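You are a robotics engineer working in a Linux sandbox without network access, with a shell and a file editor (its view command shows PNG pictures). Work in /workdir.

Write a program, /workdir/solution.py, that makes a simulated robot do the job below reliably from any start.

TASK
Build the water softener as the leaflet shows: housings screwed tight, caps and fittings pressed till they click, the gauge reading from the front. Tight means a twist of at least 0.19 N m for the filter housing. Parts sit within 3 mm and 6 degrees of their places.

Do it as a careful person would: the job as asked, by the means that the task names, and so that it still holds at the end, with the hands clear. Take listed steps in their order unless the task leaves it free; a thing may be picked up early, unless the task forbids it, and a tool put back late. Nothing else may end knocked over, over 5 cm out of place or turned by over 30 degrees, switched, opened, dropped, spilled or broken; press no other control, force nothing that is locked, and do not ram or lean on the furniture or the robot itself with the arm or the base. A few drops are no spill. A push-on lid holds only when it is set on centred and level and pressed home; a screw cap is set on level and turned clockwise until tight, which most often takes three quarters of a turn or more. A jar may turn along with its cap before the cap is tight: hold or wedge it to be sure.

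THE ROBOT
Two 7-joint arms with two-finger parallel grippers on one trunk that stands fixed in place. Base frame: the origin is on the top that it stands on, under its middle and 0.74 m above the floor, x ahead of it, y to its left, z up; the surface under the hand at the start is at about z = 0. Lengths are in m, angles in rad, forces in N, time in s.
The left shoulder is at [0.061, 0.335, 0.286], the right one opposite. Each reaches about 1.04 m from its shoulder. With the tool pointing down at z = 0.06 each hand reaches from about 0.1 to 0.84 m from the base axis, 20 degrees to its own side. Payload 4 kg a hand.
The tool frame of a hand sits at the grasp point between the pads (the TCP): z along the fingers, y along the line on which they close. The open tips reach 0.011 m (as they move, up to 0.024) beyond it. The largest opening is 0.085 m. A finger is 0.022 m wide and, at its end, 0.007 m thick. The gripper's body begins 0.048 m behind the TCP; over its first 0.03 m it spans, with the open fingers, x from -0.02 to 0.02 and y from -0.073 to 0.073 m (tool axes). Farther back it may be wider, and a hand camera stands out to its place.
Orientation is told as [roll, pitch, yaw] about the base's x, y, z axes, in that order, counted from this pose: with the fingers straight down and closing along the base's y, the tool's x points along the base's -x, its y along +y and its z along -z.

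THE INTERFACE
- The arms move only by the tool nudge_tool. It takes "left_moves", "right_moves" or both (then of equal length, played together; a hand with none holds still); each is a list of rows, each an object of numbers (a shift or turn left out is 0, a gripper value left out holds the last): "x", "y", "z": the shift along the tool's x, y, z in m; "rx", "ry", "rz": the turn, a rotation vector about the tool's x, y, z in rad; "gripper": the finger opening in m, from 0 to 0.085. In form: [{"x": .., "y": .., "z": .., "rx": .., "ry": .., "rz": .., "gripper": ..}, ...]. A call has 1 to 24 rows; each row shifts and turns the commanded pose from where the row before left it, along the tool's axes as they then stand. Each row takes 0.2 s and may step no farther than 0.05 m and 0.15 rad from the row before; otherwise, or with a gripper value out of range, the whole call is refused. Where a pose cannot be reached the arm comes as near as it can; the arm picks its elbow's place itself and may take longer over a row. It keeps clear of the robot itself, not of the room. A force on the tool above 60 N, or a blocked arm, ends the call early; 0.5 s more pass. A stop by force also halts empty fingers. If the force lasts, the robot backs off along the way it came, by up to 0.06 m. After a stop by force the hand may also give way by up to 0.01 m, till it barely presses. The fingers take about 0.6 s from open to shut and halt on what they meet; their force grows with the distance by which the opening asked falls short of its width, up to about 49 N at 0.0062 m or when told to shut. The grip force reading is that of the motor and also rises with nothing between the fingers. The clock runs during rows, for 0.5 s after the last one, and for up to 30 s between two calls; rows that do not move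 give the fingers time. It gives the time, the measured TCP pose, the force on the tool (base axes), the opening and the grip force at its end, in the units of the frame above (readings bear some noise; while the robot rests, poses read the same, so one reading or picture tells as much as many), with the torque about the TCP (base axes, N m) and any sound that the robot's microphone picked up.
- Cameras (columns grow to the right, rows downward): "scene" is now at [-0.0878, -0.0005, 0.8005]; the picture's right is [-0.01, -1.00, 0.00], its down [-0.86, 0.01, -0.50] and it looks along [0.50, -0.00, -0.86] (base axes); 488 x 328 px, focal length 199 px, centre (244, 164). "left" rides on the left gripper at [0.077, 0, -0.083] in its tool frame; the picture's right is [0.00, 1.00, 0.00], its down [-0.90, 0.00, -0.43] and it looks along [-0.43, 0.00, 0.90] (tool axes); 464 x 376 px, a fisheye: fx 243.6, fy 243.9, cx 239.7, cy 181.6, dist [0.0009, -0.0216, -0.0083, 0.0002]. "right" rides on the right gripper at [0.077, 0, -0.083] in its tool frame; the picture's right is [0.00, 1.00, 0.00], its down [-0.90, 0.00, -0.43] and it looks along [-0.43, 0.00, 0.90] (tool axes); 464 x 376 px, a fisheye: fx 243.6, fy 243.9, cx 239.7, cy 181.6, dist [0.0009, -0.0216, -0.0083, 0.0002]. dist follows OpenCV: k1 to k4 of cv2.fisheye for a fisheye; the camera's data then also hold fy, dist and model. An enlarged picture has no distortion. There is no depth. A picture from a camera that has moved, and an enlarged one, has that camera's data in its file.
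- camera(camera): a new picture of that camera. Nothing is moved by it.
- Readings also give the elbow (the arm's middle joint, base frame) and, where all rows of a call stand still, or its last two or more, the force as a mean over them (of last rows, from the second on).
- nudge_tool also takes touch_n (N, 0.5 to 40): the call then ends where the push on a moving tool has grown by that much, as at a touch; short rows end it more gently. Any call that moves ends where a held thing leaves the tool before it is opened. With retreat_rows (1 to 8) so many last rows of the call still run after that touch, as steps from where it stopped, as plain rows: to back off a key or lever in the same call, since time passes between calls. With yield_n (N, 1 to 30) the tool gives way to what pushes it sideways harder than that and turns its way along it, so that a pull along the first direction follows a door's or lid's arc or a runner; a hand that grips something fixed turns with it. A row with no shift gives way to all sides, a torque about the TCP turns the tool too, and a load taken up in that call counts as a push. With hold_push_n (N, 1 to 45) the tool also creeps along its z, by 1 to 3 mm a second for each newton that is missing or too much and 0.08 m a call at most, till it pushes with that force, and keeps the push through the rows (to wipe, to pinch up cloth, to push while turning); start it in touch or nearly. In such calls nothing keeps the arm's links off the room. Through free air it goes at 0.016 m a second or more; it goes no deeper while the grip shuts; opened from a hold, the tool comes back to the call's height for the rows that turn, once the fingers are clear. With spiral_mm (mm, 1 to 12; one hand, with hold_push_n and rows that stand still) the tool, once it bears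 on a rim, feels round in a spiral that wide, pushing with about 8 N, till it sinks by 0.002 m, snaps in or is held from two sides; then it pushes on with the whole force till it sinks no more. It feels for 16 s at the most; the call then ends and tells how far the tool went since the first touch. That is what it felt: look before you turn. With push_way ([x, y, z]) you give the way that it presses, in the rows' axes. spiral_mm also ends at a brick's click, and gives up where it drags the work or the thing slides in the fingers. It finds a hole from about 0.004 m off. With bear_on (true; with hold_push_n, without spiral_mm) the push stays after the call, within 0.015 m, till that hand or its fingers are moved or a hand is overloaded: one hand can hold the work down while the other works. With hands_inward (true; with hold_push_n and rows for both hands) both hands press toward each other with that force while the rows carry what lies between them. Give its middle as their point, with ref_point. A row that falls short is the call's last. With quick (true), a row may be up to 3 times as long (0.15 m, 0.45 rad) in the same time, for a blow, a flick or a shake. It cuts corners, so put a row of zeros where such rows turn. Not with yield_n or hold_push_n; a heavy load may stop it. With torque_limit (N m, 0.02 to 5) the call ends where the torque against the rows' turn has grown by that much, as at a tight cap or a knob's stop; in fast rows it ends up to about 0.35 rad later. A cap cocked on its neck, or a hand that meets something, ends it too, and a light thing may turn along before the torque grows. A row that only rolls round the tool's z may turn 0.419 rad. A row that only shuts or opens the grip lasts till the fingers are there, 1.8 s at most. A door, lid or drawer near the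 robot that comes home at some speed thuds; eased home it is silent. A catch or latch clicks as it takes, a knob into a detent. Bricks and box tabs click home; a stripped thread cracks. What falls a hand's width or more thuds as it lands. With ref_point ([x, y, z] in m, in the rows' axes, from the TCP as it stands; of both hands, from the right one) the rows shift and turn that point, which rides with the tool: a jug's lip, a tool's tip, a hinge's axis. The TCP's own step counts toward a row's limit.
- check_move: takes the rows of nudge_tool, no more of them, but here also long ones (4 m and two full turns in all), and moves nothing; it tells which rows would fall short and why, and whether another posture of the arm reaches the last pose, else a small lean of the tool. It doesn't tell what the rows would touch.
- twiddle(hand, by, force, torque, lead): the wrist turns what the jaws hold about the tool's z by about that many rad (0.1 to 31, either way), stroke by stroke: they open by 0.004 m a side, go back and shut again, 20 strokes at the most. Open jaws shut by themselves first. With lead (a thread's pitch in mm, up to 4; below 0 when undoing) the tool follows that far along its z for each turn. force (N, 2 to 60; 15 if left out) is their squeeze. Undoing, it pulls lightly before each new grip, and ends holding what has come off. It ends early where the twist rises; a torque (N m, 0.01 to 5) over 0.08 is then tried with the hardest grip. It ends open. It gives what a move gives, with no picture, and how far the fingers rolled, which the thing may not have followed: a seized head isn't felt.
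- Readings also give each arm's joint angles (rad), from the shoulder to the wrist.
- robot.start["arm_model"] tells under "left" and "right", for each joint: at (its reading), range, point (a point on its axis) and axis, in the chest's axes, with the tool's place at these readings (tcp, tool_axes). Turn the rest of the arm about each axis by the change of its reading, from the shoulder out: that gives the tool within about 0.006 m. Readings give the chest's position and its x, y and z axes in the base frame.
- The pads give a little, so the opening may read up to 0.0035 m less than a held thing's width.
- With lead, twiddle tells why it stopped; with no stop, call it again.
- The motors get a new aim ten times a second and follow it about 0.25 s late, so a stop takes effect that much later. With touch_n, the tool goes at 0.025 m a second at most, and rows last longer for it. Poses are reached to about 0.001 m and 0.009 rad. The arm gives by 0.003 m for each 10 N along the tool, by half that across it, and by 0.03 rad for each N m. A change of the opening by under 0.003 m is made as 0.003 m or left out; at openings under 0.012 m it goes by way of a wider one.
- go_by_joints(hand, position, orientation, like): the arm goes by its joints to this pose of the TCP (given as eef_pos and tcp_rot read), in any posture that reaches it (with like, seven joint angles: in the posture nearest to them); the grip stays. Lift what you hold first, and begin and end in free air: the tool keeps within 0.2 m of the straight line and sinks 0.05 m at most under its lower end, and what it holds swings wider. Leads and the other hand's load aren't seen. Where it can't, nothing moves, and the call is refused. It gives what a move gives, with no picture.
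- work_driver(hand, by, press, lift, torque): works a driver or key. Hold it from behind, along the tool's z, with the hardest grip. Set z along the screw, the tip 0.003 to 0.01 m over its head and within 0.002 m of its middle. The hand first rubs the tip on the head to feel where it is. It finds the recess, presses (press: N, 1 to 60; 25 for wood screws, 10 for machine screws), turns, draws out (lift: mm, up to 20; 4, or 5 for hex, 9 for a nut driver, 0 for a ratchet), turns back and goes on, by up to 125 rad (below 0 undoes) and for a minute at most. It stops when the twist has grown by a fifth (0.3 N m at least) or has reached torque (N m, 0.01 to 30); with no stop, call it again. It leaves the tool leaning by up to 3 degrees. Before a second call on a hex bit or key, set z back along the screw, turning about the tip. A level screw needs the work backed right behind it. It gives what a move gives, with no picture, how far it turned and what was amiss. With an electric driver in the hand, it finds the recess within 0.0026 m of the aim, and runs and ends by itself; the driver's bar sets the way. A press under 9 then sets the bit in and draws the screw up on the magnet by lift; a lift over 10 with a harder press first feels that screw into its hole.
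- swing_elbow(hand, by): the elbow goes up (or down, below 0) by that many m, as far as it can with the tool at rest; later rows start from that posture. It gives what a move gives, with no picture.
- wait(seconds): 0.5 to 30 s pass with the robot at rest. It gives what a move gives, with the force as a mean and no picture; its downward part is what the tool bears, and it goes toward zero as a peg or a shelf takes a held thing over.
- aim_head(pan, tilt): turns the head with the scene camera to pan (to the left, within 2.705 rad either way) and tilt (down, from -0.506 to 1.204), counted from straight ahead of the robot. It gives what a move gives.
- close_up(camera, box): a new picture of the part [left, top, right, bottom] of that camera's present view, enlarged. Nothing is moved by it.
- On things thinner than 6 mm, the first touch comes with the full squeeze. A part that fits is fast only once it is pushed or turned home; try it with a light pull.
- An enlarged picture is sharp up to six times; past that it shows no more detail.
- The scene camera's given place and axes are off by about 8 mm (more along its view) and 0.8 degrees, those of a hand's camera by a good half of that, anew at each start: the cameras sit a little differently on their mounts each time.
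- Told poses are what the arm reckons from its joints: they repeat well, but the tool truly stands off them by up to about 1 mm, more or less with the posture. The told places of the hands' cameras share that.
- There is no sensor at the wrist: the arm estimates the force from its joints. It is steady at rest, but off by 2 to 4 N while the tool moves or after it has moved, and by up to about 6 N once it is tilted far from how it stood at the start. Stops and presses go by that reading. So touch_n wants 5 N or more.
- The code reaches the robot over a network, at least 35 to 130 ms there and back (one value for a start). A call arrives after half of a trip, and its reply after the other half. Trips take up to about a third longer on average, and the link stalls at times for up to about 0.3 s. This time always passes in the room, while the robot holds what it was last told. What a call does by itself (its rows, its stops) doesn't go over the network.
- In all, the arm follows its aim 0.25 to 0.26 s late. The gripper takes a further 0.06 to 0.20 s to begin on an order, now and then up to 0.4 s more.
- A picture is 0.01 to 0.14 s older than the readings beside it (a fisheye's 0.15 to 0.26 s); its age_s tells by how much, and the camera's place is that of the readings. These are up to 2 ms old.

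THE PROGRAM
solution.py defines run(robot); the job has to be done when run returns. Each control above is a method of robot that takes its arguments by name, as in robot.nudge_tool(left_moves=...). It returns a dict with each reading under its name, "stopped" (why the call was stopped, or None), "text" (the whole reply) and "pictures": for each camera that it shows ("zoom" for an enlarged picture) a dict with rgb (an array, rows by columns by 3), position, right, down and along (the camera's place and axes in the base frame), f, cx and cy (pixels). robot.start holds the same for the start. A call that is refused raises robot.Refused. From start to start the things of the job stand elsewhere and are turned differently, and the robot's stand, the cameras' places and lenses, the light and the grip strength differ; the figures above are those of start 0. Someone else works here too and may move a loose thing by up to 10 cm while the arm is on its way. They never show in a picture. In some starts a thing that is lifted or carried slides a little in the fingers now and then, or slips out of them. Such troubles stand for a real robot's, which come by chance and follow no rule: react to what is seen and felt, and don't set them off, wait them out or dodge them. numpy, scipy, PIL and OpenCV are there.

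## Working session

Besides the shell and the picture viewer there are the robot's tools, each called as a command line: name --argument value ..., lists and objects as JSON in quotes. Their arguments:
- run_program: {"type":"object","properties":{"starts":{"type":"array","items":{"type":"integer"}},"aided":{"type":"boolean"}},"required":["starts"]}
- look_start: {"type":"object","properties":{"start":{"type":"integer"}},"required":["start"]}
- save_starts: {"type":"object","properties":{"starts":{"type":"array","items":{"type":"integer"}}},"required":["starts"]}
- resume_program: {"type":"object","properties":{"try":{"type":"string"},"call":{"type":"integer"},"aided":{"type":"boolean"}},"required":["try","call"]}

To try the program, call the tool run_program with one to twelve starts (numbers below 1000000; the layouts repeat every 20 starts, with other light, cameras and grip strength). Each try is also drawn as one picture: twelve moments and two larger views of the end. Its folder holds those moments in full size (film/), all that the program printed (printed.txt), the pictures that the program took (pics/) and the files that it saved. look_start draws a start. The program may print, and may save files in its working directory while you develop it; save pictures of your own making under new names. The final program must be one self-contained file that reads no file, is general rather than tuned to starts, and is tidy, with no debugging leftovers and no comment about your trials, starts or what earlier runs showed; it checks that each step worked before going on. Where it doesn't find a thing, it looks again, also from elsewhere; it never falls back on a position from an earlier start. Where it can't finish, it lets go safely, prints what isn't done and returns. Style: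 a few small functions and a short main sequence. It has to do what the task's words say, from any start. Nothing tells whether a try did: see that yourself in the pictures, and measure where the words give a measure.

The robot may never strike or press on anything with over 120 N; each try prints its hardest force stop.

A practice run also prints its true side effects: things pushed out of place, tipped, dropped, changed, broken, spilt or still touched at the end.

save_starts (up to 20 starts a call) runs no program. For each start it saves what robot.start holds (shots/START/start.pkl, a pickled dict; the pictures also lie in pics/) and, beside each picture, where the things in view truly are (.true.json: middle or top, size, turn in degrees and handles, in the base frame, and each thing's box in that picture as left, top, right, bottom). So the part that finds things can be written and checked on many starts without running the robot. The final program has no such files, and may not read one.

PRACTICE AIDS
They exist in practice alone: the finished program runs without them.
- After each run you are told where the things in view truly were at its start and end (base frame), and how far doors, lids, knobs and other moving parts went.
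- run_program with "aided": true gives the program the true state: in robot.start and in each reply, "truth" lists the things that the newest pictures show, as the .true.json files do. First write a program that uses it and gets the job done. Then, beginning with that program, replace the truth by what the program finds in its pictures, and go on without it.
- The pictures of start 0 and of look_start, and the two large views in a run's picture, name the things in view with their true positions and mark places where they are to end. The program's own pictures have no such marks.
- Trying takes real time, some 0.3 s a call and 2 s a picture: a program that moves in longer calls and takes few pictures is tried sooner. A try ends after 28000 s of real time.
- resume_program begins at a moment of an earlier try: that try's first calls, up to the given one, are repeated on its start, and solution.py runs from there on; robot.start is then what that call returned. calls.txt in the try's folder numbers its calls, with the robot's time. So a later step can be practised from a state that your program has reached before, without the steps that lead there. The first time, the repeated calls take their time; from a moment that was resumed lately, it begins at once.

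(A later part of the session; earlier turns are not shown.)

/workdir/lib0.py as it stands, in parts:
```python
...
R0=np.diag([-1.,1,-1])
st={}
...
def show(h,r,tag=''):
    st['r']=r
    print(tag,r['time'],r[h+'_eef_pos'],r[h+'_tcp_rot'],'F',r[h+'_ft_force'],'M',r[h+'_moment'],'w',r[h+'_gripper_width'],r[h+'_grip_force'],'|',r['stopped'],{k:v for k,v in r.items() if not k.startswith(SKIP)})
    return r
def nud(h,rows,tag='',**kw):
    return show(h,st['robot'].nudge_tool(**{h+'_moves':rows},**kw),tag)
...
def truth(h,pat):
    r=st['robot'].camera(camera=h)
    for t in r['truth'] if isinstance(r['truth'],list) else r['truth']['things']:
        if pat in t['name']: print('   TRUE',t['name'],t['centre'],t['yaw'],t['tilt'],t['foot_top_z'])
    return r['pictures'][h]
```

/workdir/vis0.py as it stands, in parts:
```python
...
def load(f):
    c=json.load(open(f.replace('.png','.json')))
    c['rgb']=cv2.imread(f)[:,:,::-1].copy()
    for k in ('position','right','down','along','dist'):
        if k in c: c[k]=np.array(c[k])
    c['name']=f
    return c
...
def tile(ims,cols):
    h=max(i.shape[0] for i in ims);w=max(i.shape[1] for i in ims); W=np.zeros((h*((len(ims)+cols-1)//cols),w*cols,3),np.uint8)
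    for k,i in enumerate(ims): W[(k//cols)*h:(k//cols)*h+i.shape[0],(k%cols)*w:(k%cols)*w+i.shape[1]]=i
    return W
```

run_program --starts '[1]' --aided true

```text
start 1: the program ran to its end; ended at 132 s after 114 calls; force stops 0; side effects: none; picture: runs/006_start1/film.png
truly, at the start (base frame, m): softener base middle [0.345, 0.15, 0.043], turned -90.0 degrees; sealing ring middle [0.265, 0.415, 0.009], turned -90.0 degrees; sediment cartridge middle [0.395, 0.415, 0.041], turned -90.0 degrees; sealing ring middle [0.265, 0.49, 0.009], turned -90.0 degrees; resin cartridge middle [0.395, 0.49, 0.041], turned -90.0 degrees; sealing ring middle [0.265, 0.565, 0.009], turned -90.0 degrees; carbon cartridge middle [0.395, 0.565, 0.041], turned -90.0 degrees; cartridge cap middle [0.327, 0.415, 0.011], turned -90.0 degrees; filter housing middle [0.412, -0.162, 0.06], turned -87.0 degrees; cartridge cap middle [0.327, 0.49, 0.011], turned -90.0 degrees; filter housing middle [0.428, -0.253, 0.06], turned -87.0 degrees; cartridge cap middle [0.327, 0.565, 0.011], turned -90.0 degrees; filter housing middle [0.509, -0.181, 0.06], turned -87.0 degrees; inlet nipple middle [0.161, -0.01, 0.009], turned 118.0 degrees; outlet nipple middle [0.227, 0.043, 0.009], turned 39.0 degrees; pressure gauge middle [0.328, -0.267, 0.015], turned -87.0 degrees
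truly, at the end (base frame, m): softener base middle [0.345, 0.15, 0.043], turned -90.0 degrees; sealing ring middle [0.265, 0.415, 0.009], turned -90.0 degrees; sediment cartridge middle [0.374, 0.239, 0.087], turned -90.0 degrees; sealing ring middle [0.265, 0.49, 0.009], turned -90.0 degrees; resin cartridge middle [0.395, 0.49, 0.041], turned -90.0 degrees; sealing ring middle [0.265, 0.565, 0.009], turned -90.0 degrees; carbon cartridge middle [0.395, 0.565, 0.041], turned -90.0 degrees; cartridge cap middle [0.374, 0.239, 0.123], turned -90.0 degrees; filter housing middle [0.412, -0.162, 0.06], turned -87.0 degrees; cartridge cap middle [0.327, 0.49, 0.011], turned -90.0 degrees; filter housing middle [0.428, -0.253, 0.06], turned -87.0 degrees; cartridge cap middle [0.327, 0.565, 0.011], turned -90.0 degrees; filter housing middle [0.509, -0.181, 0.06], turned -87.0 degrees; inlet nipple middle [0.161, -0.01, 0.009], turned 118.0 degrees; outlet nipple middle [0.227, 0.043, 0.009], turned 39.0 degrees; pressure gauge middle [0.328, -0.267, 0.015], turned -87.0 degrees
] [0.002, -0.005, 0.003] F [-2.9, 1.4, 31.8] M [-0.13, 0.2, 0.07] w 0.024 27.1 | None {}
   TRUE cartridge cap [0.375, 0.239, 0.123] -90.0 1 [0.116, 0.13]
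   TRUE cartridge cap [0.327, 0.49, 0.011] -90.0 0 [0.004, 0.018]
   TRUE cartridge cap [0.327, 0.565, 0.011] -90.0 0 [0.004, 0.018]
time: 126.9
left_eef_pos: [0.3745, 0.2394, 0.1401]
left_tcp_rot: [0.002, -0.005, 0.003]
left_ft_force: [-2.9, 1.4, 31.8]
left_mean force: [-2.27, 1.31, 27.75]
left_moment: [-0.13, 0.2, 0.07]
left_gripper_width: 0.024
left_grip_force: 27.1
left_joint angles: [-2.002, -1.21, -1.232, 2.115, -1.089, 1.649, -2.084]
left_elbow: [0.217, -0.0328, 0.4288]
right_eef_pos: [0.3511, -0.3001, 0.3002]
right_tcp_rot: [0.0, 0.0, 0.0]
right_ft_force: [-1.0, 0.8, -0.2]
right_mean force: [-0.99, 0.79, -0.21]
right_moment: [-0.08, -0.28, 0.09]
right_gripper_width: 0.0851
right_grip_force: 0.0
right_joint angles: [0.307, -0.021, 0.204, 1.904, 0.003, 1.258, 3.039]
right_elbow: [0.0552, -0.3369, 0.707]
left joints allow a turn about the tool's z of: [6.283, -1.047]
chest position: [-0.0002, -0.0, 0.2858]
chest axes: [[1.0, 0.0, 0.0004], [0.0, 1.0, 0.0003], [-0.0004, -0.0003, 1.0]]
head pan, tilt: [0.291, 1.084]
open 129.1 [0.3744, 0.2393, 0.1402] [0.002, -0.005, 0.003] F [0.3, 0.3, -1.7] M [-0.14, 0.17, 0.07] w 0.0451 0.1 | None {}
130.0 [0.3715, 0.2404, 0.2074] [0.0, 0.002, 0.003] None
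   TRUE softener base [0.345, 0.15, 0.043] -90.0 0 [0.0, 0.086]
   TRUE sealing ring [0.265, 0.415, 0.009] -90.0 0 [0.004, 0.013]
   TRUE sediment cartridge [0.374, 0.239, 0.087] -90.0 0 [0.05, 0.123]
   TRUE sealing ring [0.265, 0.49, 0.009] -90.0 0 [0.004, 0.013]
   TRUE resin cartridge [0.395, 0.49, 0.041] -90.0 0 [0.004, 0.077]
   TRUE sealing ring [0.265, 0.565, 0.009] -90.0 0 [0.004, 0.013]
   TRUE carbon cartridge [0.395, 0.565, 0.041] -90.0 0 [0.004, 0.077]
   TRUE cartridge cap [0.374, 0.239, 0.123] -90.0 0 [0.116, 0.13]
   TRUE filter housing [0.412, -0.162, 0.06] -87.0 0 [0.004, 0.115]
   TRUE cartridge cap [0.327, 0.49, 0.011] -90.0 0 [0.004, 0.018]
   TRUE filter housing [0.428, -0.253, 0.06] -87.0 0 [0.004, 0.115]
   TRUE cartridge cap [0.327, 0.565, 0.011] -90.0 0 [0.004, 0.018]
   TRUE filter housing [0.509, -0.181, 0.06] -87.0 0 [0.004, 0.115]
   TRUE inlet nipple [0.161, -0.01, 0.009] 118.0 90 [0.0, 0.017]
   TRUE outlet nipple [0.227, 0.043, 0.009] 39.0 90 [0.0, 0.017]
   TRUE pressure gauge [0.328, -0.267, 0.015] -87.0 0 [0.004, 0.026]
132.1 [0.3514, 0.5007, 0.2994] [-0.003, 0.005, -0.002] None
```

```bash
cd /workdir; cat $(ls -d runs/* | tail -1)/printed.txt | cut -c1-400
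```

```text
3.1 [0.3512, -0.3, 0.3002] [0.0, 0.002, 0.0] None
9.2 [0.1898, 0.1497, 0.2507] [0.004, 0.0, 0.0] None
11.2 [0.2104, 0.1495, 0.04] [-0.004, 0.0, -0.002] None
wait 12.3 [0.2104, 0.1493, 0.0401] [-0.004, 0.0, -0.002] F [1.1, -0.1, -0.4] M [-0.07, 0.25, 0.16] w 0.0851 0.0 | None {}
touch 14.8 [0.2108, 0.1505, 0.0108] [-0.002, 0.0, 0.0] F [-1.1, 0.2, 1.1] M [0.0, -0.01, 0.12] w 0.0851 0.0 | stopped in row 9 (left hand): the force on the tool changed by as much as was asked; the commanded pose now lies on the row's line, as far along as the tool got {}
wait 15.9 [0.2113, 0.1494, 0.0111] [-0.004, 0.0, -0.002] F [-0.1, 1.0, -0.4] M [-0.15, 0.04, 0.09] w 0.0851 0.4 | None {}
 16.7 [0.2111, 0.1492, 0.0309] [-0.005, 0.0, 0.0] F [0.2, 1.9, -2.2] M [-0.38, 0.2, -0.03] w 0.0851 0.0 | None {}
18.0 [0.1994, 0.1493, 0.0363] [-0.005, 0.0, 0.0] None
18.8 [0.2101, 0.1508, 0.0395] [0.002, 0.004, 0.0] None
wait 19.9 [0.21, 0.1507, 0.0395] [0.004, 0.004, 0.0] F [0.8, 1.5, -1.3] M [-0.44, 0.19, 0.1] w 0.0583 0.1 | None {}
touch 21.9 [0.2103, 0.1497, 0.0193] [0.002, 0.004, -0.002] F [0.1, 0.8, 0.4] M [-0.12, 0.05, 0.13] w 0.0583 0.3 | stopped in row 7 (left hand): the force on the tool changed by as much as was asked; the commanded pose now lies on the row's line, as far along as the tool got {}
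wait 23.1 [0.2103, 0.1497, 0.0193] [0.002, 0.004, -0.002] F [0.1, 0.7, -0.2] M [-0.11, 0.04, 0.14] w 0.0583 0.2 | None {}
 23.8 [0.2099, 0.15, 0.039] [0.002, 0.004, 0.0] F [-0.8, 0.4, -2.2] M [-0.05, -0.07, 0.06] w 0.0583 0.1 | None {}
25.1 [0.1969, 0.1503, 0.0394] [0.005, 0.0, 0.0] None
26.0 [0.2095, 0.1491, 0.041] [-0.003, 0.0, -0.002] None
wait 27.1 [0.2097, 0.1495, 0.0412] [-0.003, -0.002, 0.0] F [-0.3, 0.4, -2.1] M [-0.09, 0.04, 0.09] w 0.0323 0.1 | None {}
touch 28.9 [0.2086, 0.1493, 0.0234] [-0.003, 0.0, -0.002] F [0.8, 0.3, -0.9] M [0.04, 0.22, 0.19] w 0.0323 0.1 | stopped in row 6 (left hand): the force on the tool changed by as much as was asked; the commanded pose now lies on the row's line, as far along as the tool got {}
wait 30.1 [0.2086, 0.1493, 0.0234] [-0.003, 0.0, 0.0] F [0.8, 0.5, -1.3] M [0.04, 0.23, 0.19] w 0.0323 0.0 | None {}
 30.9 [0.2092, 0.1494, 0.0436] [-0.005, -0.002, 0.0] F [0.4, -0.5, -1.1] M [0.15, 0.18, -0.09] w 0.0323 0.1 | None {}
32.2 [0.1958, 0.1495, 0.0406] [0.004, 0.002, 0.0] None
32.9 [0.2093, 0.1499, 0.0393] [0.004, 0.004, 0.0] None
wait 34.1 [0.2092, 0.1498, 0.0394] [0.004, 0.002, 0.0] F [-0.1, -0.1, 0.3] M [-0.16, 0.1, 0.07] w 0.0 32.2 | None {}
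touch 35.9 [0.2095, 0.1498, 0.0237] [0.004, 0.002, 0.0] F [0.3, -0.6, 0.1] M [0.01, 0.11, 0.1] w 0.0 31.8 | stopped in row 6 (left hand): the force on the tool changed by as much as was asked; the commanded pose now lies on the row's line, as far along as the tool got {}
wait 37.0 [0.2095, 0.1499, 0.0237] [0.004, 0.002, 0.0] F [0.6, -0.6, -0.4] M [0.02, 0.12, 0.11] w 0.0 31.5 | None {}
 37.8 [0.2094, 0.1502, 0.0439] [0.002, 0.002, 0.0] F [0.5, -1.3, -1.1] M [0.2, 0.12, -0.12] w 0.0 31.6 | None {}
39.0 [0.22, 0.2001, 0.1497] [-0.007, -0.002, 0.0] None
40.9 [0.2641, 0.4157, 0.1012] [0.0, 0.003, -0.003] None
43.0 [0.2653, 0.4146, 0.1] [0.004, -0.003, 0.003] None
wait 44.1 [0.2655, 0.4151, 0.1001] [0.004, -0.003, 0.002] F [-0.5, 0.1, -0.1] M [-0.04, 0.1, 0.08] w 0.0504 0.0 | None {}
   TRUE sealing ring [0.265, 0.415, 0.009] -90.0 0 [0.004, 0.013]
   TRUE sealing ring [0.265, 0.49, 0.009] -90.0 0 [0.004, 0.013]
   TRUE sealing ring [0.265, 0.565, 0.009] -90.0 0 [0.004, 0.013]
46.7 [0.267, 0.4155, 0.041] [-0.004, 0.004, 0.0] None
48.8 [0.2677, 0.416, 0.0377] [-0.004, 0.009, 0.002] None
wait 50.0 [0.2678, 0.4162, 0.0366] [-0.004, 0.009, 0.002] F [0.1, 1.7, -0.7] M [-0.37, 0.12, 0.11] w 0.0504 0.1 | None {}
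   TRUE sealing ring [0.265, 0.415, 0.009] -90.0 0 [0.004, 0.013]
   TRUE sealing ring [0.265, 0.49, 0.009] -90.0 0 [0.004, 0.013]
   TRUE sealing ring [0.265, 0.565, 0.009] -90.0 0 [0.004, 0.013]
grip 51.0 [0.2678, 0.4161, 0.0366] [-0.004, 0.009, 0.002] F [0.0, 1.7, -0.7] M [-0.36, 0.1, 0.1] w 0.0284 0.0 | None {}
wait 52.1 [0.2678, 0.4161, 0.0366] [-0.004, 0.009, 0.002] F [0.1, 1.8, -0.6] M [-0.37, 0.11, 0.1] w 0.0284 0.1 | None {}
53.3 [0.2647, 0.4147, 0.151] [0.002, -0.002, 0.004] None
   TRUE sealing ring [0.265, 0.415, 0.009] -90.0 0 [0.004, 0.013]
   TRUE sealing ring [0.265, 0.49, 0.009] -90.0 0 [0.004, 0.013]
   TRUE sealing ring [0.265, 0.565, 0.009] -90.0 0 [0.004, 0.013]
55.3 [0.3715, 0.2397, 0.1244] [0.002, 0.005, -0.005] None
57.4 [0.3735, 0.2398, 0.1257] [-0.002, 0.004, 0.004] None
wait 58.6 [0.3736, 0.2399, 0.1255] [0.0, 0.004, 0.004] F [0.0, 0.6, -1.1] M [-0.13, 0.08, 0.08] w 0.0284 0.0 | None {}
   TRUE sealing ring [0.265, 0.415, 0.009] -90.0 0 [0.004, 0.013]
   TRUE sealing ring [0.265, 0.49, 0.009] -90.0 0 [0.004, 0.013]
   TRUE sealing ring [0.265, 0.565, 0.009] -90.0 0 [0.004, 0.013]
down 60.1 [0.3735, 0.2404, 0.1046] [0.0, 0.004, 0.004] F [0.1, 1.4, -0.3] M [-0.26, 0.11, 0.14] w 0.0284 0.0 | None {}
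down 61.4 [0.3733, 0.2403, 0.0847] [0.0, 0.004, 0.004] F [0.7, 1.8, -0.6] M [-0.22, 0.11, 0.22] w 0.0284 0.1 | None {}
down 63.1 [0.3739, 0.2403, 0.0699] [0.0, 0.004, 0.004] F [0.4, 1.5, -0.3] M [-0.17, 0.05, 0.13] w 0.0284 0.0 | stopped in row 4 (left hand): the force on the tool changed by as much as was asked; the commanded pose now lies on the row's line, as far along as the tool got {}
wait 64.2 [0.374, 0.2403, 0.0699] [0.0, 0.004, 0.004] F [0.8, 1.6, -0.9] M [-0.19, 0.06, 0.12] w 0.0284 0.1 | None {}
   TRUE sealing ring [0.265, 0.415, 0.009] -90.0 0 [0.004, 0.013]
   TRUE sealing ring [0.265, 0.49, 0.009] -90.0 0 [0.004, 0.013]
   TRUE sealing ring [0.265, 0.565, 0.009] -90.0 0 [0.004, 0.013]
open 65.5 [0.3736, 0.2403, 0.0698] [0.0, 0.004, 0.004] F [0.9, 2.0, -1.3] M [-0.24, 0.08, 0.14] w 0.0504 0.1 | None {}
66.7 [0.3724, 0.2395, 0.1696] [0.0, -0.007, -0.005] None
   TRUE sealing ring [0.265, 0.415, 0.009] -90.0 0 [0.004, 0.013]
   TRUE sealing ring [0.265, 0.49, 0.009] -90.0 0 [0.004, 0.013]
   TRUE sealing ring [0.265, 0.565, 0.009] -90.0 0 [0.004, 0.013]
68.5 [0.3944, 0.4161, 0.1208] [0.0, 0.004, 0.0] None
70.6 [0.3956, 0.4149, 0.1195] [0.001, 0.004, 0.0] None
wait 71.7 [0.3955, 0.4149, 0.1196] [0.001, 0.004, 0.0] F [0.3, 1.3, -0.7] M [-0.12, 0.09, -0.04] w 0.0504 0.1 | None {}
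 72.7 [0.3955, 0.4149, 0.1195] [0.001, 0.004, 0.0] F [0.5, 1.2, -0.7] M [-0.1, 0.12, -0.04] w 0.0605 0.2 | None {}
   TRUE sediment cartridge [0.395, 0.415, 0.041] -90.0 0 [0.004, 0.077]
73.8 [0.3956, 0.4144, 0.0646] [0.004, -0.006, 0.0] None
75.9 [0.3943, 0.4153, 0.0651] [-0.007, 0.0, 0.0] None
wait 77.0 [0.3943, 0.4153, 0.065] [-0.007, 0.0, 0.0] F [1.5, -0.3, -1.5] M [0.0, 0.28, 0.05] w 0.0605 0.1 | None {}
grip 78.2 [0.3943, 0.4153, 0.0649] [-0.007, 0.0, 0.0] F [1.4, -0.3, -1.7] M [-0.02, 0.28, 0.05] w 0.0348 34.3 | None {}
wait 79.4 [0.3943, 0.4153, 0.0649] [-0.007, 0.0, 0.0] F [1.5, -0.3, -1.6] M [0.0, 0.29, 0.04] w 0.0348 34.5 | None {}
80.7 [0.3953, 0.4149, 0.1906] [0.003, -0.002, 0.0] None
82.3 [0.373, 0.2397, 0.1593] [-0.002, 0.002, 0.002] None
84.4 [0.3732, 0.2399, 0.1604] [-0.002, 0.002, 0.002] None
wait 85.6 [0.3733, 0.2399, 0.1604] [-0.002, 0.002, 0.002] F [0.7, 1.6, -0.5] M [-0.32, 0.19, -0.03] w 0.0348 34.1 | None {}
   TRUE sediment cartridge [0.374, 0.24, 0.136] -90.0 0 [0.099, 0.173]
down 87.1 [0.3731, 0.2405, 0.1402] [-0.002, 0.002, 0.002] F [0.6, 0.2, -0.7] M [-0.17, 0.26, 0.06] w 0.0348 34.1 | None {}
down 88.5 [0.3731, 0.2398, 0.1199] [-0.002, 0.004, 0.002] F [-0.2, 0.5, -1.3] M [0.02, -0.01, 0.19] w 0.0348 34.1 | None {}
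down 89.9 [0.3734, 0.24, 0.1106] [-0.002, 0.002, 0.002] F [-0.7, 1.2, 0.2] M [-0.19, 0.04, 0.2] w 0.0348 34.5 | stopped in row 4 (left hand): the force on the tool changed by as much as was asked; the commanded pose now lies on the row's line, as far along as the tool got {}
wait 91.0 [0.3734, 0.2399, 0.1106] [-0.002, 0.002, 0.002] F [-0.4, 0.9, -0.1] M [-0.17, 0.04, 0.21] w 0.0348 33.6 | None {}
   TRUE sediment cartridge [0.374, 0.24, 0.087] -90.0 0 [0.05, 0.123]
open 92.3 [0.3734, 0.2399, 0.1105] [-0.002, 0.002, 0.002] F [-0.4, 0.9, -0.1] M [-0.18, 0.02, 0.2] w 0.0605 0.0 | None {}
93.4 [0.3725, 0.2397, 0.2008] [0.005, -0.002, 0.002] None
   TRUE sediment cartridge [0.374, 0.24, 0.087] -90.0 0 [0.05, 0.123]
95.0 [0.3274, 0.4159, 0.1986] [-0.005, -0.002, 0.0] None
97.2 [0.3276, 0.4144, 0.2002] [-0.005, -0.002, -0.005] None
wait 98.3 [0.3276, 0.4144, 0.2002] [-0.003, -0.002, -0.005] F [0.8, 1.4, -0.8] M [-0.34, 0.26, -0.06] w 0.0605 0.0 | None {}
 99.3 [0.3276, 0.4144, 0.2002] [-0.003, -0.002, -0.005] F [1.0, 1.3, -0.7] M [-0.34, 0.28, -0.06] w 0.0455 0.2 | None {}
100.7 [0.3259, 0.4155, 0.0801] [-0.005, 0.0, -0.005] None
101.8 [0.3276, 0.415, 0.0306] [0.005, 0.001, 0.004] None
103.9 [0.3277, 0.4149, 0.0308] [0.004, 0.001, 0.004] None
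wait 105.1 [0.327, 0.4149, 0.0309] [0.004, 0.001, 0.004] F [0.9, 1.8, -1.8] M [-0.34, 0.03, 0.27] w 0.0455 0.1 | None {}
   TRUE cartridge cap [0.327, 0.415, 0.011] -90.0 0 [0.004, 0.018]
   TRUE cartridge cap [0.327, 0.49, 0.011] -90.0 0 [0.004, 0.018]
   TRUE cartridge cap [0.327, 0.565, 0.011] -90.0 0 [0.004, 0.018]
grip 106.8 [0.3271, 0.4148, 0.0313] [-0.002, 0.0, 0.002] F [0.4, 1.6, -1.5] M [-0.34, 0.04, 0.18] w 0.024 26.4 | None {}
wait 108.0 [0.3272, 0.4148, 0.0313] [-0.002, 0.0, 0.002] F [0.3, 1.6, -1.6] M [-0.33, 0.01, 0.19] w 0.024 26.6 | None {}
109.3 [0.3268, 0.4145, 0.1904] [-0.002, -0.002, 0.002] None
111.7 [0.3729, 0.2411, 0.1635] [0.002, 0.002, -0.005] None
114.6 [0.3722, 0.2389, 0.1655] [0.003, 0.001, 0.003] None
wait 115.7 [0.3723, 0.2389, 0.1655] [0.002, 0.001, 0.003] F [1.2, 1.8, -0.7] M [-0.28, 0.3, 0.02] w 0.024 26.5 | None {}
   TRUE cartridge cap [0.373, 0.239, 0.145] -90.0 0 [0.138, 0.152]
   TRUE cartridge cap [0.327, 0.49, 0.011] -90.0 0 [0.004, 0.018]
   TRUE cartridge cap [0.327, 0.565, 0.011] -90.0 0 [0.004, 0.018]
down 119.0 [0.373, 0.2395, 0.1447] [0.002, 0.001, 0.003] F [0.3, 1.2, -0.3] M [-0.27, 0.13, 0.05] w 0.024 25.9 | stopped in row 12 (left hand): the force on the tool changed by as much as was asked; the commanded pose now lies on the row's line, as far along as the tool got {}
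wait 120.1 [0.3731, 0.2395, 0.1447] [0.002, 0.001, 0.003] F [0.3, 1.2, -0.5] M [-0.25, 0.13, 0.06] w 0.024 26.1 | None {}
   TRUE cartridge cap [0.374, 0.24, 0.124] -90.0 0 [0.117, 0.131]
   TRUE cartridge cap [0.327, 0.49, 0.011] -90.0 0 [0.004, 0.018]
   TRUE cartridge cap [0.327, 0.565, 0.011] -90.0 0 [0.004, 0.018]
push 122.4 [0.3733, 0.2394, 0.1445] [0.002, -0.002, 0.002] F [0.7, 1.0, 8.5] M [-0.2, 0.15, 0.04] w 0.024 26.7 | None {}
   TRUE cartridge cap [0.374, 0.239, 0.124] -90.0 0 [0.117, 0.131]
   TRUE cartridge cap [0.327, 0.49, 0.011] -90.0 0 [0.004, 0.018]
   TRUE cartridge cap [0.327, 0.565, 0.011] -90.0 0 [0.004, 0.018]
push 124.6 [0.374, 0.2392, 0.143] [0.002, -0.004, 0.002] F [-1.1, 0.7, 19.9] M [-0.22, 0.15, 0.06] w 0.024 26.4 | None {'heard': 'snap'}
   TRUE cartridge cap [0.374, 0.24, 0.123] -90.0 1 [0.116, 0.13]
   TRUE cartridge cap [0.327, 0.49, 0.011] -90.0 0 [0.004, 0.018]
   TRUE cartridge cap [0.327, 0.565, 0.011] -90.0 0 [0.004, 0.018]
push 126.9 [0.3745, 0.2394, 0.1401] [0.002, -0.005, 0.003] F [-2.9, 1.4, 31.8] M [-0.13, 0.2, 0.07] w 0.024 27.1 | None {}
   TRUE cartridge cap [0.375, 0.239, 0.123] -90.0 1 [0.116, 0.13]
   TRUE cartridge cap [0.327, 0.49, 0.011] -90.0 0 [0.004, 0.018]
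   TRUE cartridge cap [0.327, 0.565, 0.011] -90.0 0 [0.004, 0.018]
time: 126.9
left_eef_pos: [0.3745, 0.2394, 0.1401]
left_tcp_rot: [0.002, -0.005, 0.003]
left_ft_force: [-2.9, 1.4, 31.8]
left_mean force: [-2.27, 1.31, 27.75]
left_moment: [-0.13, 0.2, 0.07]
left_gripper_width: 0.024
left_grip_force: 27.1
left_joint angles: [-2.002, -1.21, -1.232, 2.115, -1.089, 1.649, -2.084]
left_elbow: [0.217, -0.0328, 0.4288]
right_eef_pos: [0.3511, -0.3001, 0.3002]
right_tcp_rot: [0.0, 0.0, 0.0]
right_ft_force: [-1.0, 0.8, -0.2]
right_mean force: [-0.99, 0.79, -0.21]
right_moment: [-0.08, -0.28, 0.09]
right_gripper_width: 0.0851
right_grip_force: 0.0
right_joint angles: [0.307, -0.021, 0.204, 1.904, 0.003, 1.258, 3.039]
right_elbow: [0.0552, -0.3369, 0.707]
left joints allow a turn about the tool's z of: [6.283, -1.047]
chest position: [-0.0002, -0.0, 0.2858]
chest axes: [[1.0, 0.0, 0.0004], [0.0, 1.0, 0.0003], [-0.0004, -0.0003, 1.0]]
head pan, tilt: [0.291, 1.084]
open 129.1 [0.3744, 0.2393, 0.1402] [0.002, -0.005, 0.003] F [0.3, 0.3, -1.7] M [-0.14, 0.17, 0.07] w 0.0451 0.1 | None {}
130.0 [0.3715, 0.2404, 0.2074] [0.0, 0.002, 0.003] None
   TRUE softener base [0.345, 0.15, 0.043] -90.0 0 [0.0, 0.086]
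   TRUE sealing ring [0.265, 0.415, 0.009] -90.0 0 [0.004, 0.013]
   TRUE sediment cartridge [0.374, 0.239, 0.087] -90.0 0 [0.05, 0.123]
   TRUE sealing ring [0.265, 0.49, 0.009] -90.0 0 [0.004, 0.013]
   TRUE resin cartridge [0.395, 0.49, 0.041] -90.0 0 [0.004, 0.077]
   TRUE sealing ring [0.265, 0.565, 0.009] -90.0 0 [0.004, 0.013]
   TRUE carbon cartridge [0.395, 0.565, 0.041] -90.0 0 [0.004, 0.077]
   TRUE cartridge cap [0.374, 0.239, 0.123] -90.0 0 [0.116, 0.13]
   TRUE filter housing [0.412, -0.162, 0.06] -87.0 0 [0.004, 0.115]
   TRUE cartridge cap [0.327, 0.49, 0.011] -90.0 0 [0.004, 0.018]
   TRUE filter housing [0.428, -0.253, 0.06] -87.0 0 [0.004, 0.115]
   TRUE cartridge cap [0.327, 0.565, 0.011] -90.0 0 [0.004, 0.018]
   TRUE filter housing [0.509, -0.181, 0.06] -87.0 0 [0.004, 0.115]
   TRUE inlet nipple [0.161, -0.01, 0.009] 118.0 90 [0.0, 0.017]
   TRUE outlet nipple [0.227, 0.043, 0.009] 39.0 90 [0.0, 0.017]
   TRUE pressure gauge [0.328, -0.267, 0.015] -87.0 0 [0.004, 0.026]
132.1 [0.3514, 0.5007, 0.2994] [-0.003, 0.005, -0.002] None
```

```bash
cd /workdir; cat > kin0.py <<'EOF'
import numpy as np
from scipy.spatial.transform import Rotation
DOWN = np.diag([-1.0, 1.0, -1.0])
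def frame(position=(0, 0, 0), axes=np.eye(3)):
    position, axes = np.asarray(position, float), np.asarray(axes, float)
    out = np.zeros(np.broadcast_shapes(position.shape[:-1], axes.shape[:-2]) + (4, 4))
    out[..., :3, :3], out[..., :3, 3], out[..., 3, 3] = axes, position, 1
    return out
def turn(axis, angle):
    v = np.asarray(angle, float)[..., None] * (np.eye(3)["xyz".index(axis)] if isinstance(axis, str) else axis)
    return Rotation.from_rotvec(v.reshape(-1, 3)).as_matrix().reshape(v.shape[:-1] + (3, 3))
def tool(position, heading, lean=0.0):
    return frame(position, turn("z", heading) @ turn("y", lean) @ DOWN)
class Arm:
    def __init__(self, start, side):
        model, chest = start["arm_model"][side], np.array(start["chest position"])
        self.at, self.axes, self.limit = np.array(model["at"]), np.array(model["axis"]), np.array(model["range"])
        self.axes /= np.linalg.norm(self.axes, axis=1)[:, None]
        self.points = model["point"] + chest
        self.tool = frame(model["tcp"] + chest, np.transpose(model["tool_axes"]))
    def forward(self, q):
        link, points, axes = frame(np.zeros((len(q), 3))), [], []
        for j, (point, axis) in enumerate(zip(self.points, self.axes)):
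            points.append(link[:, :3, :3] @ point + link[:, :3, 3])
            axes.append(link[:, :3, :3] @ axis)
            spin = turn(axis, q[:, j] - self.at[j])
            link = link @ frame(point - spin @ point, spin)
        return link @ self.tool, np.stack(points, 1), np.stack(axes, 1)
    def solve(self, goals):
        wrist = goals[:, :3, 3] - 0.31 * goals[:, :3, 2] - self.points[0]
        q = np.tile([0, 0.4, 0, 1.7, 0, 1.0, 0.0], (len(goals), 1))
        q[:, 0] = np.arctan2(wrist[:, 1], wrist[:, 0]) * self.axes[0, 2]
        free = [0, 1, 3, 4, 5, 6]
        for step in range(14):
            pose, points, axes = self.forward(q)
            spin = Rotation.from_matrix(goals[:, :3, :3] @ pose[:, :3, :3].transpose(0, 2, 1)).as_rotvec()
            if step == 0:
                q[:, 6] = np.sum(spin * axes[:, 6], 1)
                continue
            back = lambda f: f[:, :3, 3] - 0.31 * f[:, :3, 2]
            miss = np.hstack([back(goals) - back(pose), 0.3 * spin])
            jac = np.concatenate([np.cross(axes, back(pose)[:, None] - points), 0.3 * axes], 2)[:, free]
            dq = np.linalg.solve(jac @ jac.transpose(0, 2, 1) + 1e-4 * np.eye(6), jac @ miss[..., None])[..., 0]
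            q[:, free] += dq / np.maximum(1, np.abs(dq).max(1, keepdims=True) / 0.6)
        q = (q + np.pi) % (2 * np.pi) - np.pi
        room = np.minimum(q - self.limit[:, 0], self.limit[:, 1] - q)
        return q, np.where(np.linalg.norm(miss, axis=1)[:, None] < 1e-3, room, -1)
def tip(width):
    return 0.024 - 0.0572 * (1 - np.sqrt(1 - ((width / 2 - 0.006) / 0.0572) ** 2))
EOF
cat > tmp/t.py <<'EOF'
import sys,pickle,time; sys.path.insert(0,'/workdir')
from kin0 import *
np.set_printoptions(precision=3,suppress=True,linewidth=150)
s=pickle.load(open('shots/1/start.pkl','rb'))
L=Arm(s,'left');R=Arm(s,'right')
print(L.forward(np.array([[-2.002, -1.21, -1.232, 2.115, -1.089, 1.649, -2.084]]))[0])
print(L.forward(np.zeros((1,7)))[1:],R.forward(np.zeros((1,7)))[1:])
for lean in (0,0.1,0.2,0.3,0.5,0.6):
    print(lean,[np.round(x[0],2) for x in L.solve(tool([0.265,0.415,0.029],0.4,lean)[None])],L.solve(tool([0.165,0.315,0.029],-0.4,lean)[None])[0])
g=tool(np.random.rand(2000,3)*[0.4,0.6,0.2]+[0.2,-0.1,0.02],np.random.rand(2000)*6.28,np.random.rand(2000)*1.6-0.6)
t=time.time();q,room=L.solve(g);print(time.time()-t,(room.min(1)>0).mean(),(room[:,2]<0).mean(),(room<0).mean(0), (q[:,5]<0).mean())
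EOF
python3 tmp/t.py
```

```text
[[[-1.    -0.001  0.004  0.374]
  [-0.001  1.     0.004  0.239]
  [-0.004  0.004 -1.     0.14 ]
  [ 0.     0.     0.     1.   ]]]
(array([[[0.06 , 0.33 , 0.158],
        [0.06 , 0.335, 0.286],
        [0.06 , 0.342, 0.496],
        [0.06 , 0.335, 0.707],
        [0.06 , 0.329, 0.915],
        [0.06 , 0.329, 1.021],
        [0.06 , 0.329, 1.188]]]), array([[[ 0.,  0., -1.],
        [ 0.,  1.,  0.],
        [ 0.,  0.,  1.],
        [ 0.,  1., -0.],
        [ 0.,  0.,  1.],
        [ 0.,  1., -0.],
        [ 0.,  0.,  1.]]])) (array([[[ 0.06 , -0.33 ,  0.158],
        [ 0.06 , -0.335,  0.286],
        [ 0.06 , -0.342,  0.496],
        [ 0.06 , -0.335,  0.707],
        [ 0.06 , -0.329,  0.915],
        [ 0.06 , -0.329,  1.021],
        [ 0.06 , -0.329,  1.188]]]), array([[[ 0.,  0.,  1.],
        [ 0.,  1.,  0.],
        [ 0., -0., -1.],
        [ 0.,  1.,  0.],
        [-0.,  0., -1.],
        [ 0.,  1., -0.],
        [ 0., -0., -1.]]]))
0 [array([-0.4 ,  0.51,  0.  ,  2.58,  0.  ,  0.05,  3.14]), array([ 2.66,  1.69,  3.05, -0.05,  3.05,  1.99, -0.08])] [[ 0.13   0.721  0.     2.998 -0.    -0.578 -2.872]]
0.1 [array([-0.4 ,  0.53,  0.  ,  2.48, -0.  ,  0.23,  3.14]), array([ 2.66,  1.67,  3.05,  0.05,  3.05,  1.81, -0.09])] [[ 0.19   0.588  0.     2.868 -0.097 -0.218 -2.839]]
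0.2 [array([-0.4 ,  0.56,  0.  ,  2.39, -0.  ,  0.39,  3.14]), array([ 2.66,  1.63,  3.05,  0.14,  3.05,  1.66, -0.09])] [[0.23  0.558 0.    2.761 0.988 0.039 2.32 ]]
0.3 [array([-0.4 ,  0.61,  0.  ,  2.3 , -0.  ,  0.53,  3.14]), array([ 2.66,  1.59,  3.05,  0.23,  3.05,  1.51, -0.09])] [[0.255 0.583 0.    2.672 0.231 0.188 3.053]]
0.5 [array([-0.4 ,  0.72,  0.  ,  2.12, -0.  ,  0.8 ,  3.14]), array([ 2.66,  1.48,  3.05,  0.41,  3.05,  1.25, -0.09])] [[0.287 0.673 0.    2.5   0.12  0.469 3.134]]
0.6 [array([-0.4 ,  0.79,  0.  ,  2.04, -0.  ,  0.92,  3.14]), array([ 2.66,  1.41,  3.05,  0.5 ,  3.05,  1.12, -0.09])] [[0.298 0.732 0.    2.417 0.103 0.592 3.14 ]]
0.14824247360229492 0.8395 0.0255 [0.026 0.025 0.025 0.101 0.025 0.035 0.085] 0.0325
```

```bash
cd /workdir; python3 - <<'EOF'
s=open('kin0.py').read()
i=s.index('class Arm'); j=s.index('def tip')
s=s[:i]+'''class Arm:
    def __init__(self, start, side):
        model, chest = start["arm_model"][side], np.array(start["chest position"])
        self.at, self.limit = np.array(model["at"]), np.array(model["range"])
        self.points, self.axes = model["point"] + chest, [a / np.linalg.norm(a) for a in np.array(model["axis"])]
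        self.tool = frame(model["tcp"] + chest, np.transpose(model["tool_axes"]))
        self.upright, points, axes = (x[0] for x in self.forward(np.zeros((1, 7))))
        self.shoulder = np.r_[points[0, :2], points[1, 2]]
        self.lengths = np.diff(np.r_[points[1::2, 2], self.upright[2, 3]])
        self.sense = np.round(axes[:, 1] + axes[:, 2])
    def forward(self, q):
        link, points, axes = frame(np.zeros((len(q), 3))), [], []
        for j, (point, axis) in enumerate(zip(self.points, self.axes)):
            points.append(link[:, :3, :3] @ point + link[:, :3, 3])
            axes.append(link[:, :3, :3] @ axis)
            spin = turn(axis, q[:, j] - self.at[j])
            link = link @ frame(point - spin @ point, spin)
        return link @ self.tool, np.stack(points, 1), np.stack(axes, 1)
    def solve(self, goals):
        upper, fore, hand = self.lengths
        x, y, z = (goals[:, :3, 3] - hand * goals[:, :3, 2] - self.shoulder).T
        elbow = np.arccos(np.clip((x * x + y * y + z * z - upper ** 2 - fore ** 2) / (2 * upper * fore), -1, 1))
        swing = np.arctan2(y, x)
        lift = np.arctan2(np.hypot(x, y), z) - np.arctan2(fore * np.sin(elbow), upper + fore * np.cos(elbow))
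        m = (turn("z", swing) @ turn("y", lift + elbow)).transpose(0, 2, 1) @ goals[:, :3, :3] @ self.upright[:3, :3].T
        wrist = np.arctan2(m[:, 1, 2], m[:, 0, 2]), np.arccos(np.clip(m[:, 2, 2], -1, 1)), np.arctan2(m[:, 2, 1], -m[:, 2, 0])
        q = np.column_stack([swing, lift, 0 * x, elbow, *wrist]) * self.sense
        return q, np.minimum(q - self.limit[:, 0], self.limit[:, 1] - q)
'''+s[j:]
open('kin0.py','w').write(s)
EOF
cat >> tmp/t.py <<'EOF'
for A in (L,R):
    q,room=A.solve(g); ok=room.min(1)>0; T=A.forward(q[ok])[0]; print(np.abs(T-g[ok]).max(0), A.lengths, A.shoulder, A.sense)
EOF
python3 tmp/t.py | tail -8
cat >> lib0.py <<'EOF'
def cur(h):
    p,R=pose(h); return frame(p,R)
def gj(h,T):
    A=Arm(st['robot'].start,h); q,room=A.solve(T[None])
    rpy=Rot.from_matrix(T[:3,:3]@R0).as_euler('xyz')
    r=st['robot'].go_by_joints(hand=h,position=T[:3,3].tolist(),orientation=rpy.tolist(),like=q[0].tolist())
    show(h,r,'gj'); print('     want',T[:3,3].round(4),rpy.round(3),q[0].round(2),'got',r[h+'_joint angles']); return r
def line(h,T,step=0.04,grip=None,**kw):
    C=cur(h); rv=Rot.from_matrix(C[:3,:3].T@T[:3,:3]).as_rotvec(); d=T[:3,3]-C[:3,3]
    n=int(max(np.linalg.norm(d)/step,np.linalg.norm(rv)/0.14))+1
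    rows=[];R=C[:3,:3]
    for i in range(n):
        s=R.T@d/n; rows.append(dict(x=s[0],y=s[1],z=s[2],rx=rv[0]/n,ry=rv[1]/n,rz=rv[2]/n)); R=R@Rot.from_rotvec(rv/n).as_matrix()
    if grip is not None: rows[0]['gripper']=grip
    r=nud(h,rows,'line',**kw); print('     miss',((cur(h)[:3,3]-T[:3,3])*1000).round(1),r[h+'_joint angles']); return r
def up(T,dz): return frame([0,0,dz])@T
def down(h,d,step,**kw):
    s=cur(h)[:3,:3].T@[0,0,-d]; n=int(np.ceil(abs(d)/step-1e-6))
    return nud(h,[dict(x=s[0]/n,y=s[1]/n,z=s[2]/n)]*n,'down',**kw)
def grasp(foot,heading,lean,low,width,e=None):
    t=tip(width); a=abs(lean)
    if e is None: e=np.clip(0.0015/max(np.tan(a),1e-6),0.003,0.011)
    R=tool([0,0,0],0,lean)[:3,:3]; sg=1 if lean<0 else -1
    corner=R@[sg*0.011,0,t]
    return frame(foot,turn('z',heading))@frame(np.array([-sg*e,0,low])-corner,R)
EOF
cat kin0.py lib0.py > solution.py; cat >> solution.py <<'EOF'
def run(robot):
    st['r']=robot.start; st['robot']=robot
    gj('right',tool([0.35,-0.3,0.3],-0.6))
    h='left'; post=np.array([0.3735,0.24,0])
    G=grasp([0.265,0.415,0.004],0.0,0.3,0.0015,0.032)
    gj(h,up(G,0.08)); line(h,up(G,0.02),grip=0.05); line(h,G); truth(h,'ring')
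    nud(h,[dict(gripper=0.028)],'grip'); line(h,up(G,0.12)); truth(h,'ring')
    P=grasp(post+[0,0,0.086],0.0,0.3,0.0015,0.032)
    gj(h,up(P,0.03)); line(h,up(P,0.004)); truth(h,'ring')
    down(h,0.05,0.005,touch_n=10); truth(h,'ring')
    down(h,0.006,0.001,touch_n=25); truth(h,'ring')
    nud(h,[dict(gripper=0.05)],'open'); line(h,up(P,0.05)); truth(h,'ring')
    G=grasp([0.395,0.415,0.004],1.0,0,0.04,0.035)
    line(h,up(P,0.08),grip=0.06); gj(h,up(G,0.08)); line(h,up(G,0.02)); line(h,G)
    nud(h,[dict(gripper=0.028)],'grip'); line(h,up(G,0.12))
    P=grasp(post+[0,0,0.086],0.0,0,0.04,0.035)
    gj(h,up(P,0.03)); line(h,up(P,0.004)); truth(h,'sedim')
    down(h,0.05,0.005,touch_n=10); truth(h,'sedim')
    down(h,0.012,0.001,touch_n=35); truth(h,'sedim')
    nud(h,[dict(gripper=0.06)],'open'); line(h,up(P,0.05)); truth(h,'sedim')
    G=grasp([0.327,0.415,0.004],1.0,0,0.004,0.024)
    line(h,up(P,0.06),grip=0.045); gj(h,up(G,0.12)); line(h,up(G,0.02)); line(h,G)
    nud(h,[dict(gripper=0.0)],'grip'); line(h,up(G,0.16))
    P=grasp(post+[0,0,0.128],0.0,0,0.004,0.024)
    gj(h,up(P,0.03)); line(h,up(P,0.004)); truth(h,'cap')
    down(h,0.016,0.002,touch_n=6); truth(h,'cap')
    down(h,0.016,0.001,touch_n=35); truth(h,'cap')
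    nud(h,[dict(gripper=0.045)],'open'); line(h,up(P,0.08)); truth(h,'sedim')
    gj(h,tool([0.35,0.55,0.3],1.2))
    h='right'
    G=grasp([0.412,-0.162,0.004],0,0,0.085,0.056)
    gj(h,up(G,0.08)); line(h,up(G,0.03)); c=truth(h,'housing'); line(h,G)
    nud(h,[dict(gripper=0.052)],'grip'); line(h,up(G,0.17))
    P=grasp(post+[0,0,0.046],0.0,0,0.085,0.056)
    gj(h,up(P,0.12)); c=truth(h,'housing'); line(h,up(P,0.03)); c=truth(h,'housing');  line(h,up(P,0.006))
    down(h,0.03,0.002,touch_n=8); truth(h,'housing')
    for i in range(3):
        r=robot.twiddle(hand=h,by=6.28,force=30,torque=0.3,lead=3); show(h,r,'twiddle'); truth(h,'housing'); truth(h,'base')
        if r['stopped']: break
    print(r['text'])
    nud(h,[dict(gripper=0.085)],'open'); line(h,up(cur(h),0.08)); truth(h,'')
EOF
```

```text
[[0.    0.    0.    0.001]
 [0.    0.    0.    0.002]
 [0.    0.    0.    0.   ]
 [0.    0.    0.    0.   ]] [0.421 0.314 0.309] [0.06  0.33  0.286] [-1.  1.  1.  1.  1.  1.  1.]
[[0.    0.    0.    0.001]
 [0.    0.    0.    0.001]
 [0.    0.    0.    0.   ]
 [0.    0.    0.    0.   ]] [0.421 0.314 0.31 ] [ 0.06  -0.33   0.286] [ 1.  1. -1.  1. -1.  1. -1.]
```

run_program --starts '[1]' --aided true

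```text
start 1: the program crashed; ended at 12 s after 9 calls; force stops 0; side effects: ws seal0 is still touched; picture: runs/007_start1/film.png
truly, at the start (base frame, m): softener base middle [0.345, 0.15, 0.043], turned -90.0 degrees; sealing ring middle [0.265, 0.415, 0.009], turned -90.0 degrees; sediment cartridge middle [0.395, 0.415, 0.041], turned -90.0 degrees; sealing ring middle [0.265, 0.49, 0.009], turned -90.0 degrees; resin cartridge middle [0.395, 0.49, 0.041], turned -90.0 degrees; sealing ring middle [0.265, 0.565, 0.009], turned -90.0 degrees; carbon cartridge middle [0.395, 0.565, 0.041], turned -90.0 degrees; cartridge cap middle [0.327, 0.415, 0.011], turned -90.0 degrees; filter housing middle [0.412, -0.162, 0.06], turned -87.0 degrees; cartridge cap middle [0.327, 0.49, 0.011], turned -90.0 degrees; filter housing middle [0.428, -0.253, 0.06], turned -87.0 degrees; cartridge cap middle [0.327, 0.565, 0.011], turned -90.0 degrees; filter housing middle [0.509, -0.181, 0.06], turned -87.0 degrees; inlet nipple middle [0.161, -0.01, 0.009], turned 118.0 degrees; outlet nipple middle [0.227, 0.043, 0.009], turned 39.0 degrees; pressure gauge middle [0.328, -0.267, 0.015], turned -87.0 degrees
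truly, at the end (base frame, m): softener base middle [0.345, 0.15, 0.043], turned -90.0 degrees; sealing ring middle [0.264, 0.415, 0.128], turned -90.0 degrees; sediment cartridge middle [0.395, 0.415, 0.041], turned -90.0 degrees; sealing ring middle [0.265, 0.49, 0.009], turned -90.0 degrees; resin cartridge middle [0.395, 0.49, 0.041], turned -90.0 degrees; sealing ring middle [0.265, 0.565, 0.009], turned -90.0 degrees; filter housing middle [0.412, -0.162, 0.06], turned -87.0 degrees; cartridge cap middle [0.327, 0.49, 0.011], turned -90.0 degrees; filter housing middle [0.428, -0.253, 0.06], turned -87.0 degrees; cartridge cap middle [0.327, 0.565, 0.011], turned -90.0 degrees; filter housing middle [0.509, -0.181, 0.06], turned -87.0 degrees; inlet nipple middle [0.161, -0.01, 0.009], turned 118.0 degrees; outlet nipple middle [0.227, 0.043, 0.009], turned 39.0 degrees; pressure gauge middle [0.328, -0.267, 0.015], turned -87.0 degrees; blending knob middle [0.362, -0.323, 0.014], turned -87.0 degrees; parts tray middle [0.375, 0.49, 0.006], turned -90.0 degrees
gj 2.7 [0.3496, -0.3002, 0.2998] [0.0, 0.0, -0.599] F [-0.8, 0.8, -0.7] M [-0.07, -0.26, 0.04] w 0.0851 0.0 | None {}
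     want [ 0.35 -0.3   0.3 ] [ 0.   0.  -0.6] [ 0.1  -0.02 -0.    1.9   0.    1.26  2.44] got [0.265, -0.024, 0.164, 1.909, 0.003, 1.255, 2.442]
gj 5.7 [0.2664, 0.4156, 0.1105] [0.002, 0.298, 0.006] F [2.5, 0.1, -2.3] M [0.05, 0.57, 0.23] w 0.0851 0.1 | None {}
     want [0.2662 0.415  0.1108] [0.  0.3 0. ] [-0.28  0.37  0.    2.25  0.11  0.82 -2.95] got [-0.278, 0.368, 0.009, 2.248, 0.11, 0.815, -2.946]
line 6.7 [0.2659, 0.4144, 0.0508] [-0.002, 0.303, -0.004] F [1.1, 0.2, -0.9] M [-0.06, 0.18, 0.04] w 0.0504 0.0 | None {}
     miss [-0.3 -0.6 -0. ] [-0.138, 0.543, 0.188, 2.304, -0.009, 0.593, -2.817]
line 8.2 [0.2672, 0.4152, 0.0314] [-0.002, 0.302, -0.004] F [1.2, 0.7, -1.6] M [-0.12, 0.23, 0.21] w 0.0504 0.0 | None {}
     miss [1.  0.2 0.6] [-0.112, 0.606, 0.227, 2.313, -0.072, 0.525, -2.752]
   TRUE sealing ring [0.265, 0.415, 0.009] -90.0 0 [0.004, 0.013]
   TRUE sealing ring [0.265, 0.49, 0.009] -90.0 0 [0.004, 0.013]
   TRUE sealing ring [0.265, 0.565, 0.009] -90.0 0 [0.004, 0.013]
grip 10.5 [0.2661, 0.4151, 0.0314] [-0.002, 0.302, -0.004] F [1.1, 0.5, -1.9] M [-0.02, 0.29, 0.18] w 0.0319 16.2 | None {}
line 11.7 [0.266, 0.4144, 0.1513] [-0.002, 0.302, -0.004] F [0.8, 0.2, -1.4] M [-0.09, 0.24, 0.02] w 0.0319 16.9 | None {}
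     miss [-0.2 -0.6  0.5] [-0.012, 0.272, 0.326, 2.201, 0.016, 0.967, -2.81]
   TRUE sealing ring [0.264, 0.415, 0.128] -90.0 0 [0.124, 0.133]
   TRUE sealing ring [0.265, 0.49, 0.009] -90.0 0 [0.004, 0.013]
   TRUE sealing ring [0.265, 0.565, 0.009] -90.0 0 [0.004, 0.013]
Traceback (most recent call last):
  File "solution.py", line 120, in run
    gj(h,up(P,0.03)); line(h,up(P,0.004)); truth(h,'ring')
    ~~^^^^^^^^^^^^^^
  File "solution.py", line 92, in gj
    r=st['robot'].go_by_joints(hand=h,position=T[:3,3].tolist(),orientation=rpy.tolist(),like=q[0].tolist())
Refused: it found no way there; nothing moved
```

```bash
cd /workdir; cat $(ls -d runs/* | tail -1)/printed.txt | grep -v '0.49, \|0.565, \|0.428, -0.253\|0.509, -0.181' | sed 's/the force on the tool changed by as much as was asked; the commanded pose now lies on the row.s line, as far along as the tool got/TOUCH/' | cut -c1-500
```

```text
gj 2.7 [0.3496, -0.3002, 0.2998] [0.0, 0.0, -0.599] F [-0.8, 0.8, -0.7] M [-0.07, -0.26, 0.04] w 0.0851 0.0 | None {}
     want [ 0.35 -0.3   0.3 ] [ 0.   0.  -0.6] [ 0.1  -0.02 -0.    1.9   0.    1.26  2.44] got [0.265, -0.024, 0.164, 1.909, 0.003, 1.255, 2.442]
gj 5.7 [0.2664, 0.4156, 0.1105] [0.002, 0.298, 0.006] F [2.5, 0.1, -2.3] M [0.05, 0.57, 0.23] w 0.0851 0.1 | None {}
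     want [0.2662 0.415  0.1108] [0.  0.3 0. ] [-0.28  0.37  0.    2.25  0.11  0.82 -2.95] got [-0.278, 0.368, 0.009, 2.248, 0.11, 0.815, -2.946]
line 6.7 [0.2659, 0.4144, 0.0508] [-0.002, 0.303, -0.004] F [1.1, 0.2, -0.9] M [-0.06, 0.18, 0.04] w 0.0504 0.0 | None {}
     miss [-0.3 -0.6 -0. ] [-0.138, 0.543, 0.188, 2.304, -0.009, 0.593, -2.817]
line 8.2 [0.2672, 0.4152, 0.0314] [-0.002, 0.302, -0.004] F [1.2, 0.7, -1.6] M [-0.12, 0.23, 0.21] w 0.0504 0.0 | None {}
     miss [1.  0.2 0.6] [-0.112, 0.606, 0.227, 2.313, -0.072, 0.525, -2.752]
   TRUE sealing ring [0.265, 0.415, 0.009] -90.0 0 [0.004, 0.013]
grip 10.5 [0.2661, 0.4151, 0.0314] [-0.002, 0.302, -0.004] F [1.1, 0.5, -1.9] M [-0.02, 0.29, 0.18] w 0.0319 16.2 | None {}
line 11.7 [0.266, 0.4144, 0.1513] [-0.002, 0.302, -0.004] F [0.8, 0.2, -1.4] M [-0.09, 0.24, 0.02] w 0.0319 16.9 | None {}
     miss [-0.2 -0.6  0.5] [-0.012, 0.272, 0.326, 2.201, 0.016, 0.967, -2.81]
   TRUE sealing ring [0.264, 0.415, 0.128] -90.0 0 [0.124, 0.133]
Traceback (most recent call last):
  File "solution.py", line 120, in run
    gj(h,up(P,0.03)); line(h,up(P,0.004)); truth(h,'ring')
    ~~^^^^^^^^^^^^^^
  File "solution.py", line 92, in gj
    r=st['robot'].go_by_joints(hand=h,position=T[:3,3].tolist(),orientation=rpy.tolist(),like=q[0].tolist())
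Refused: it found no way there; nothing moved
```

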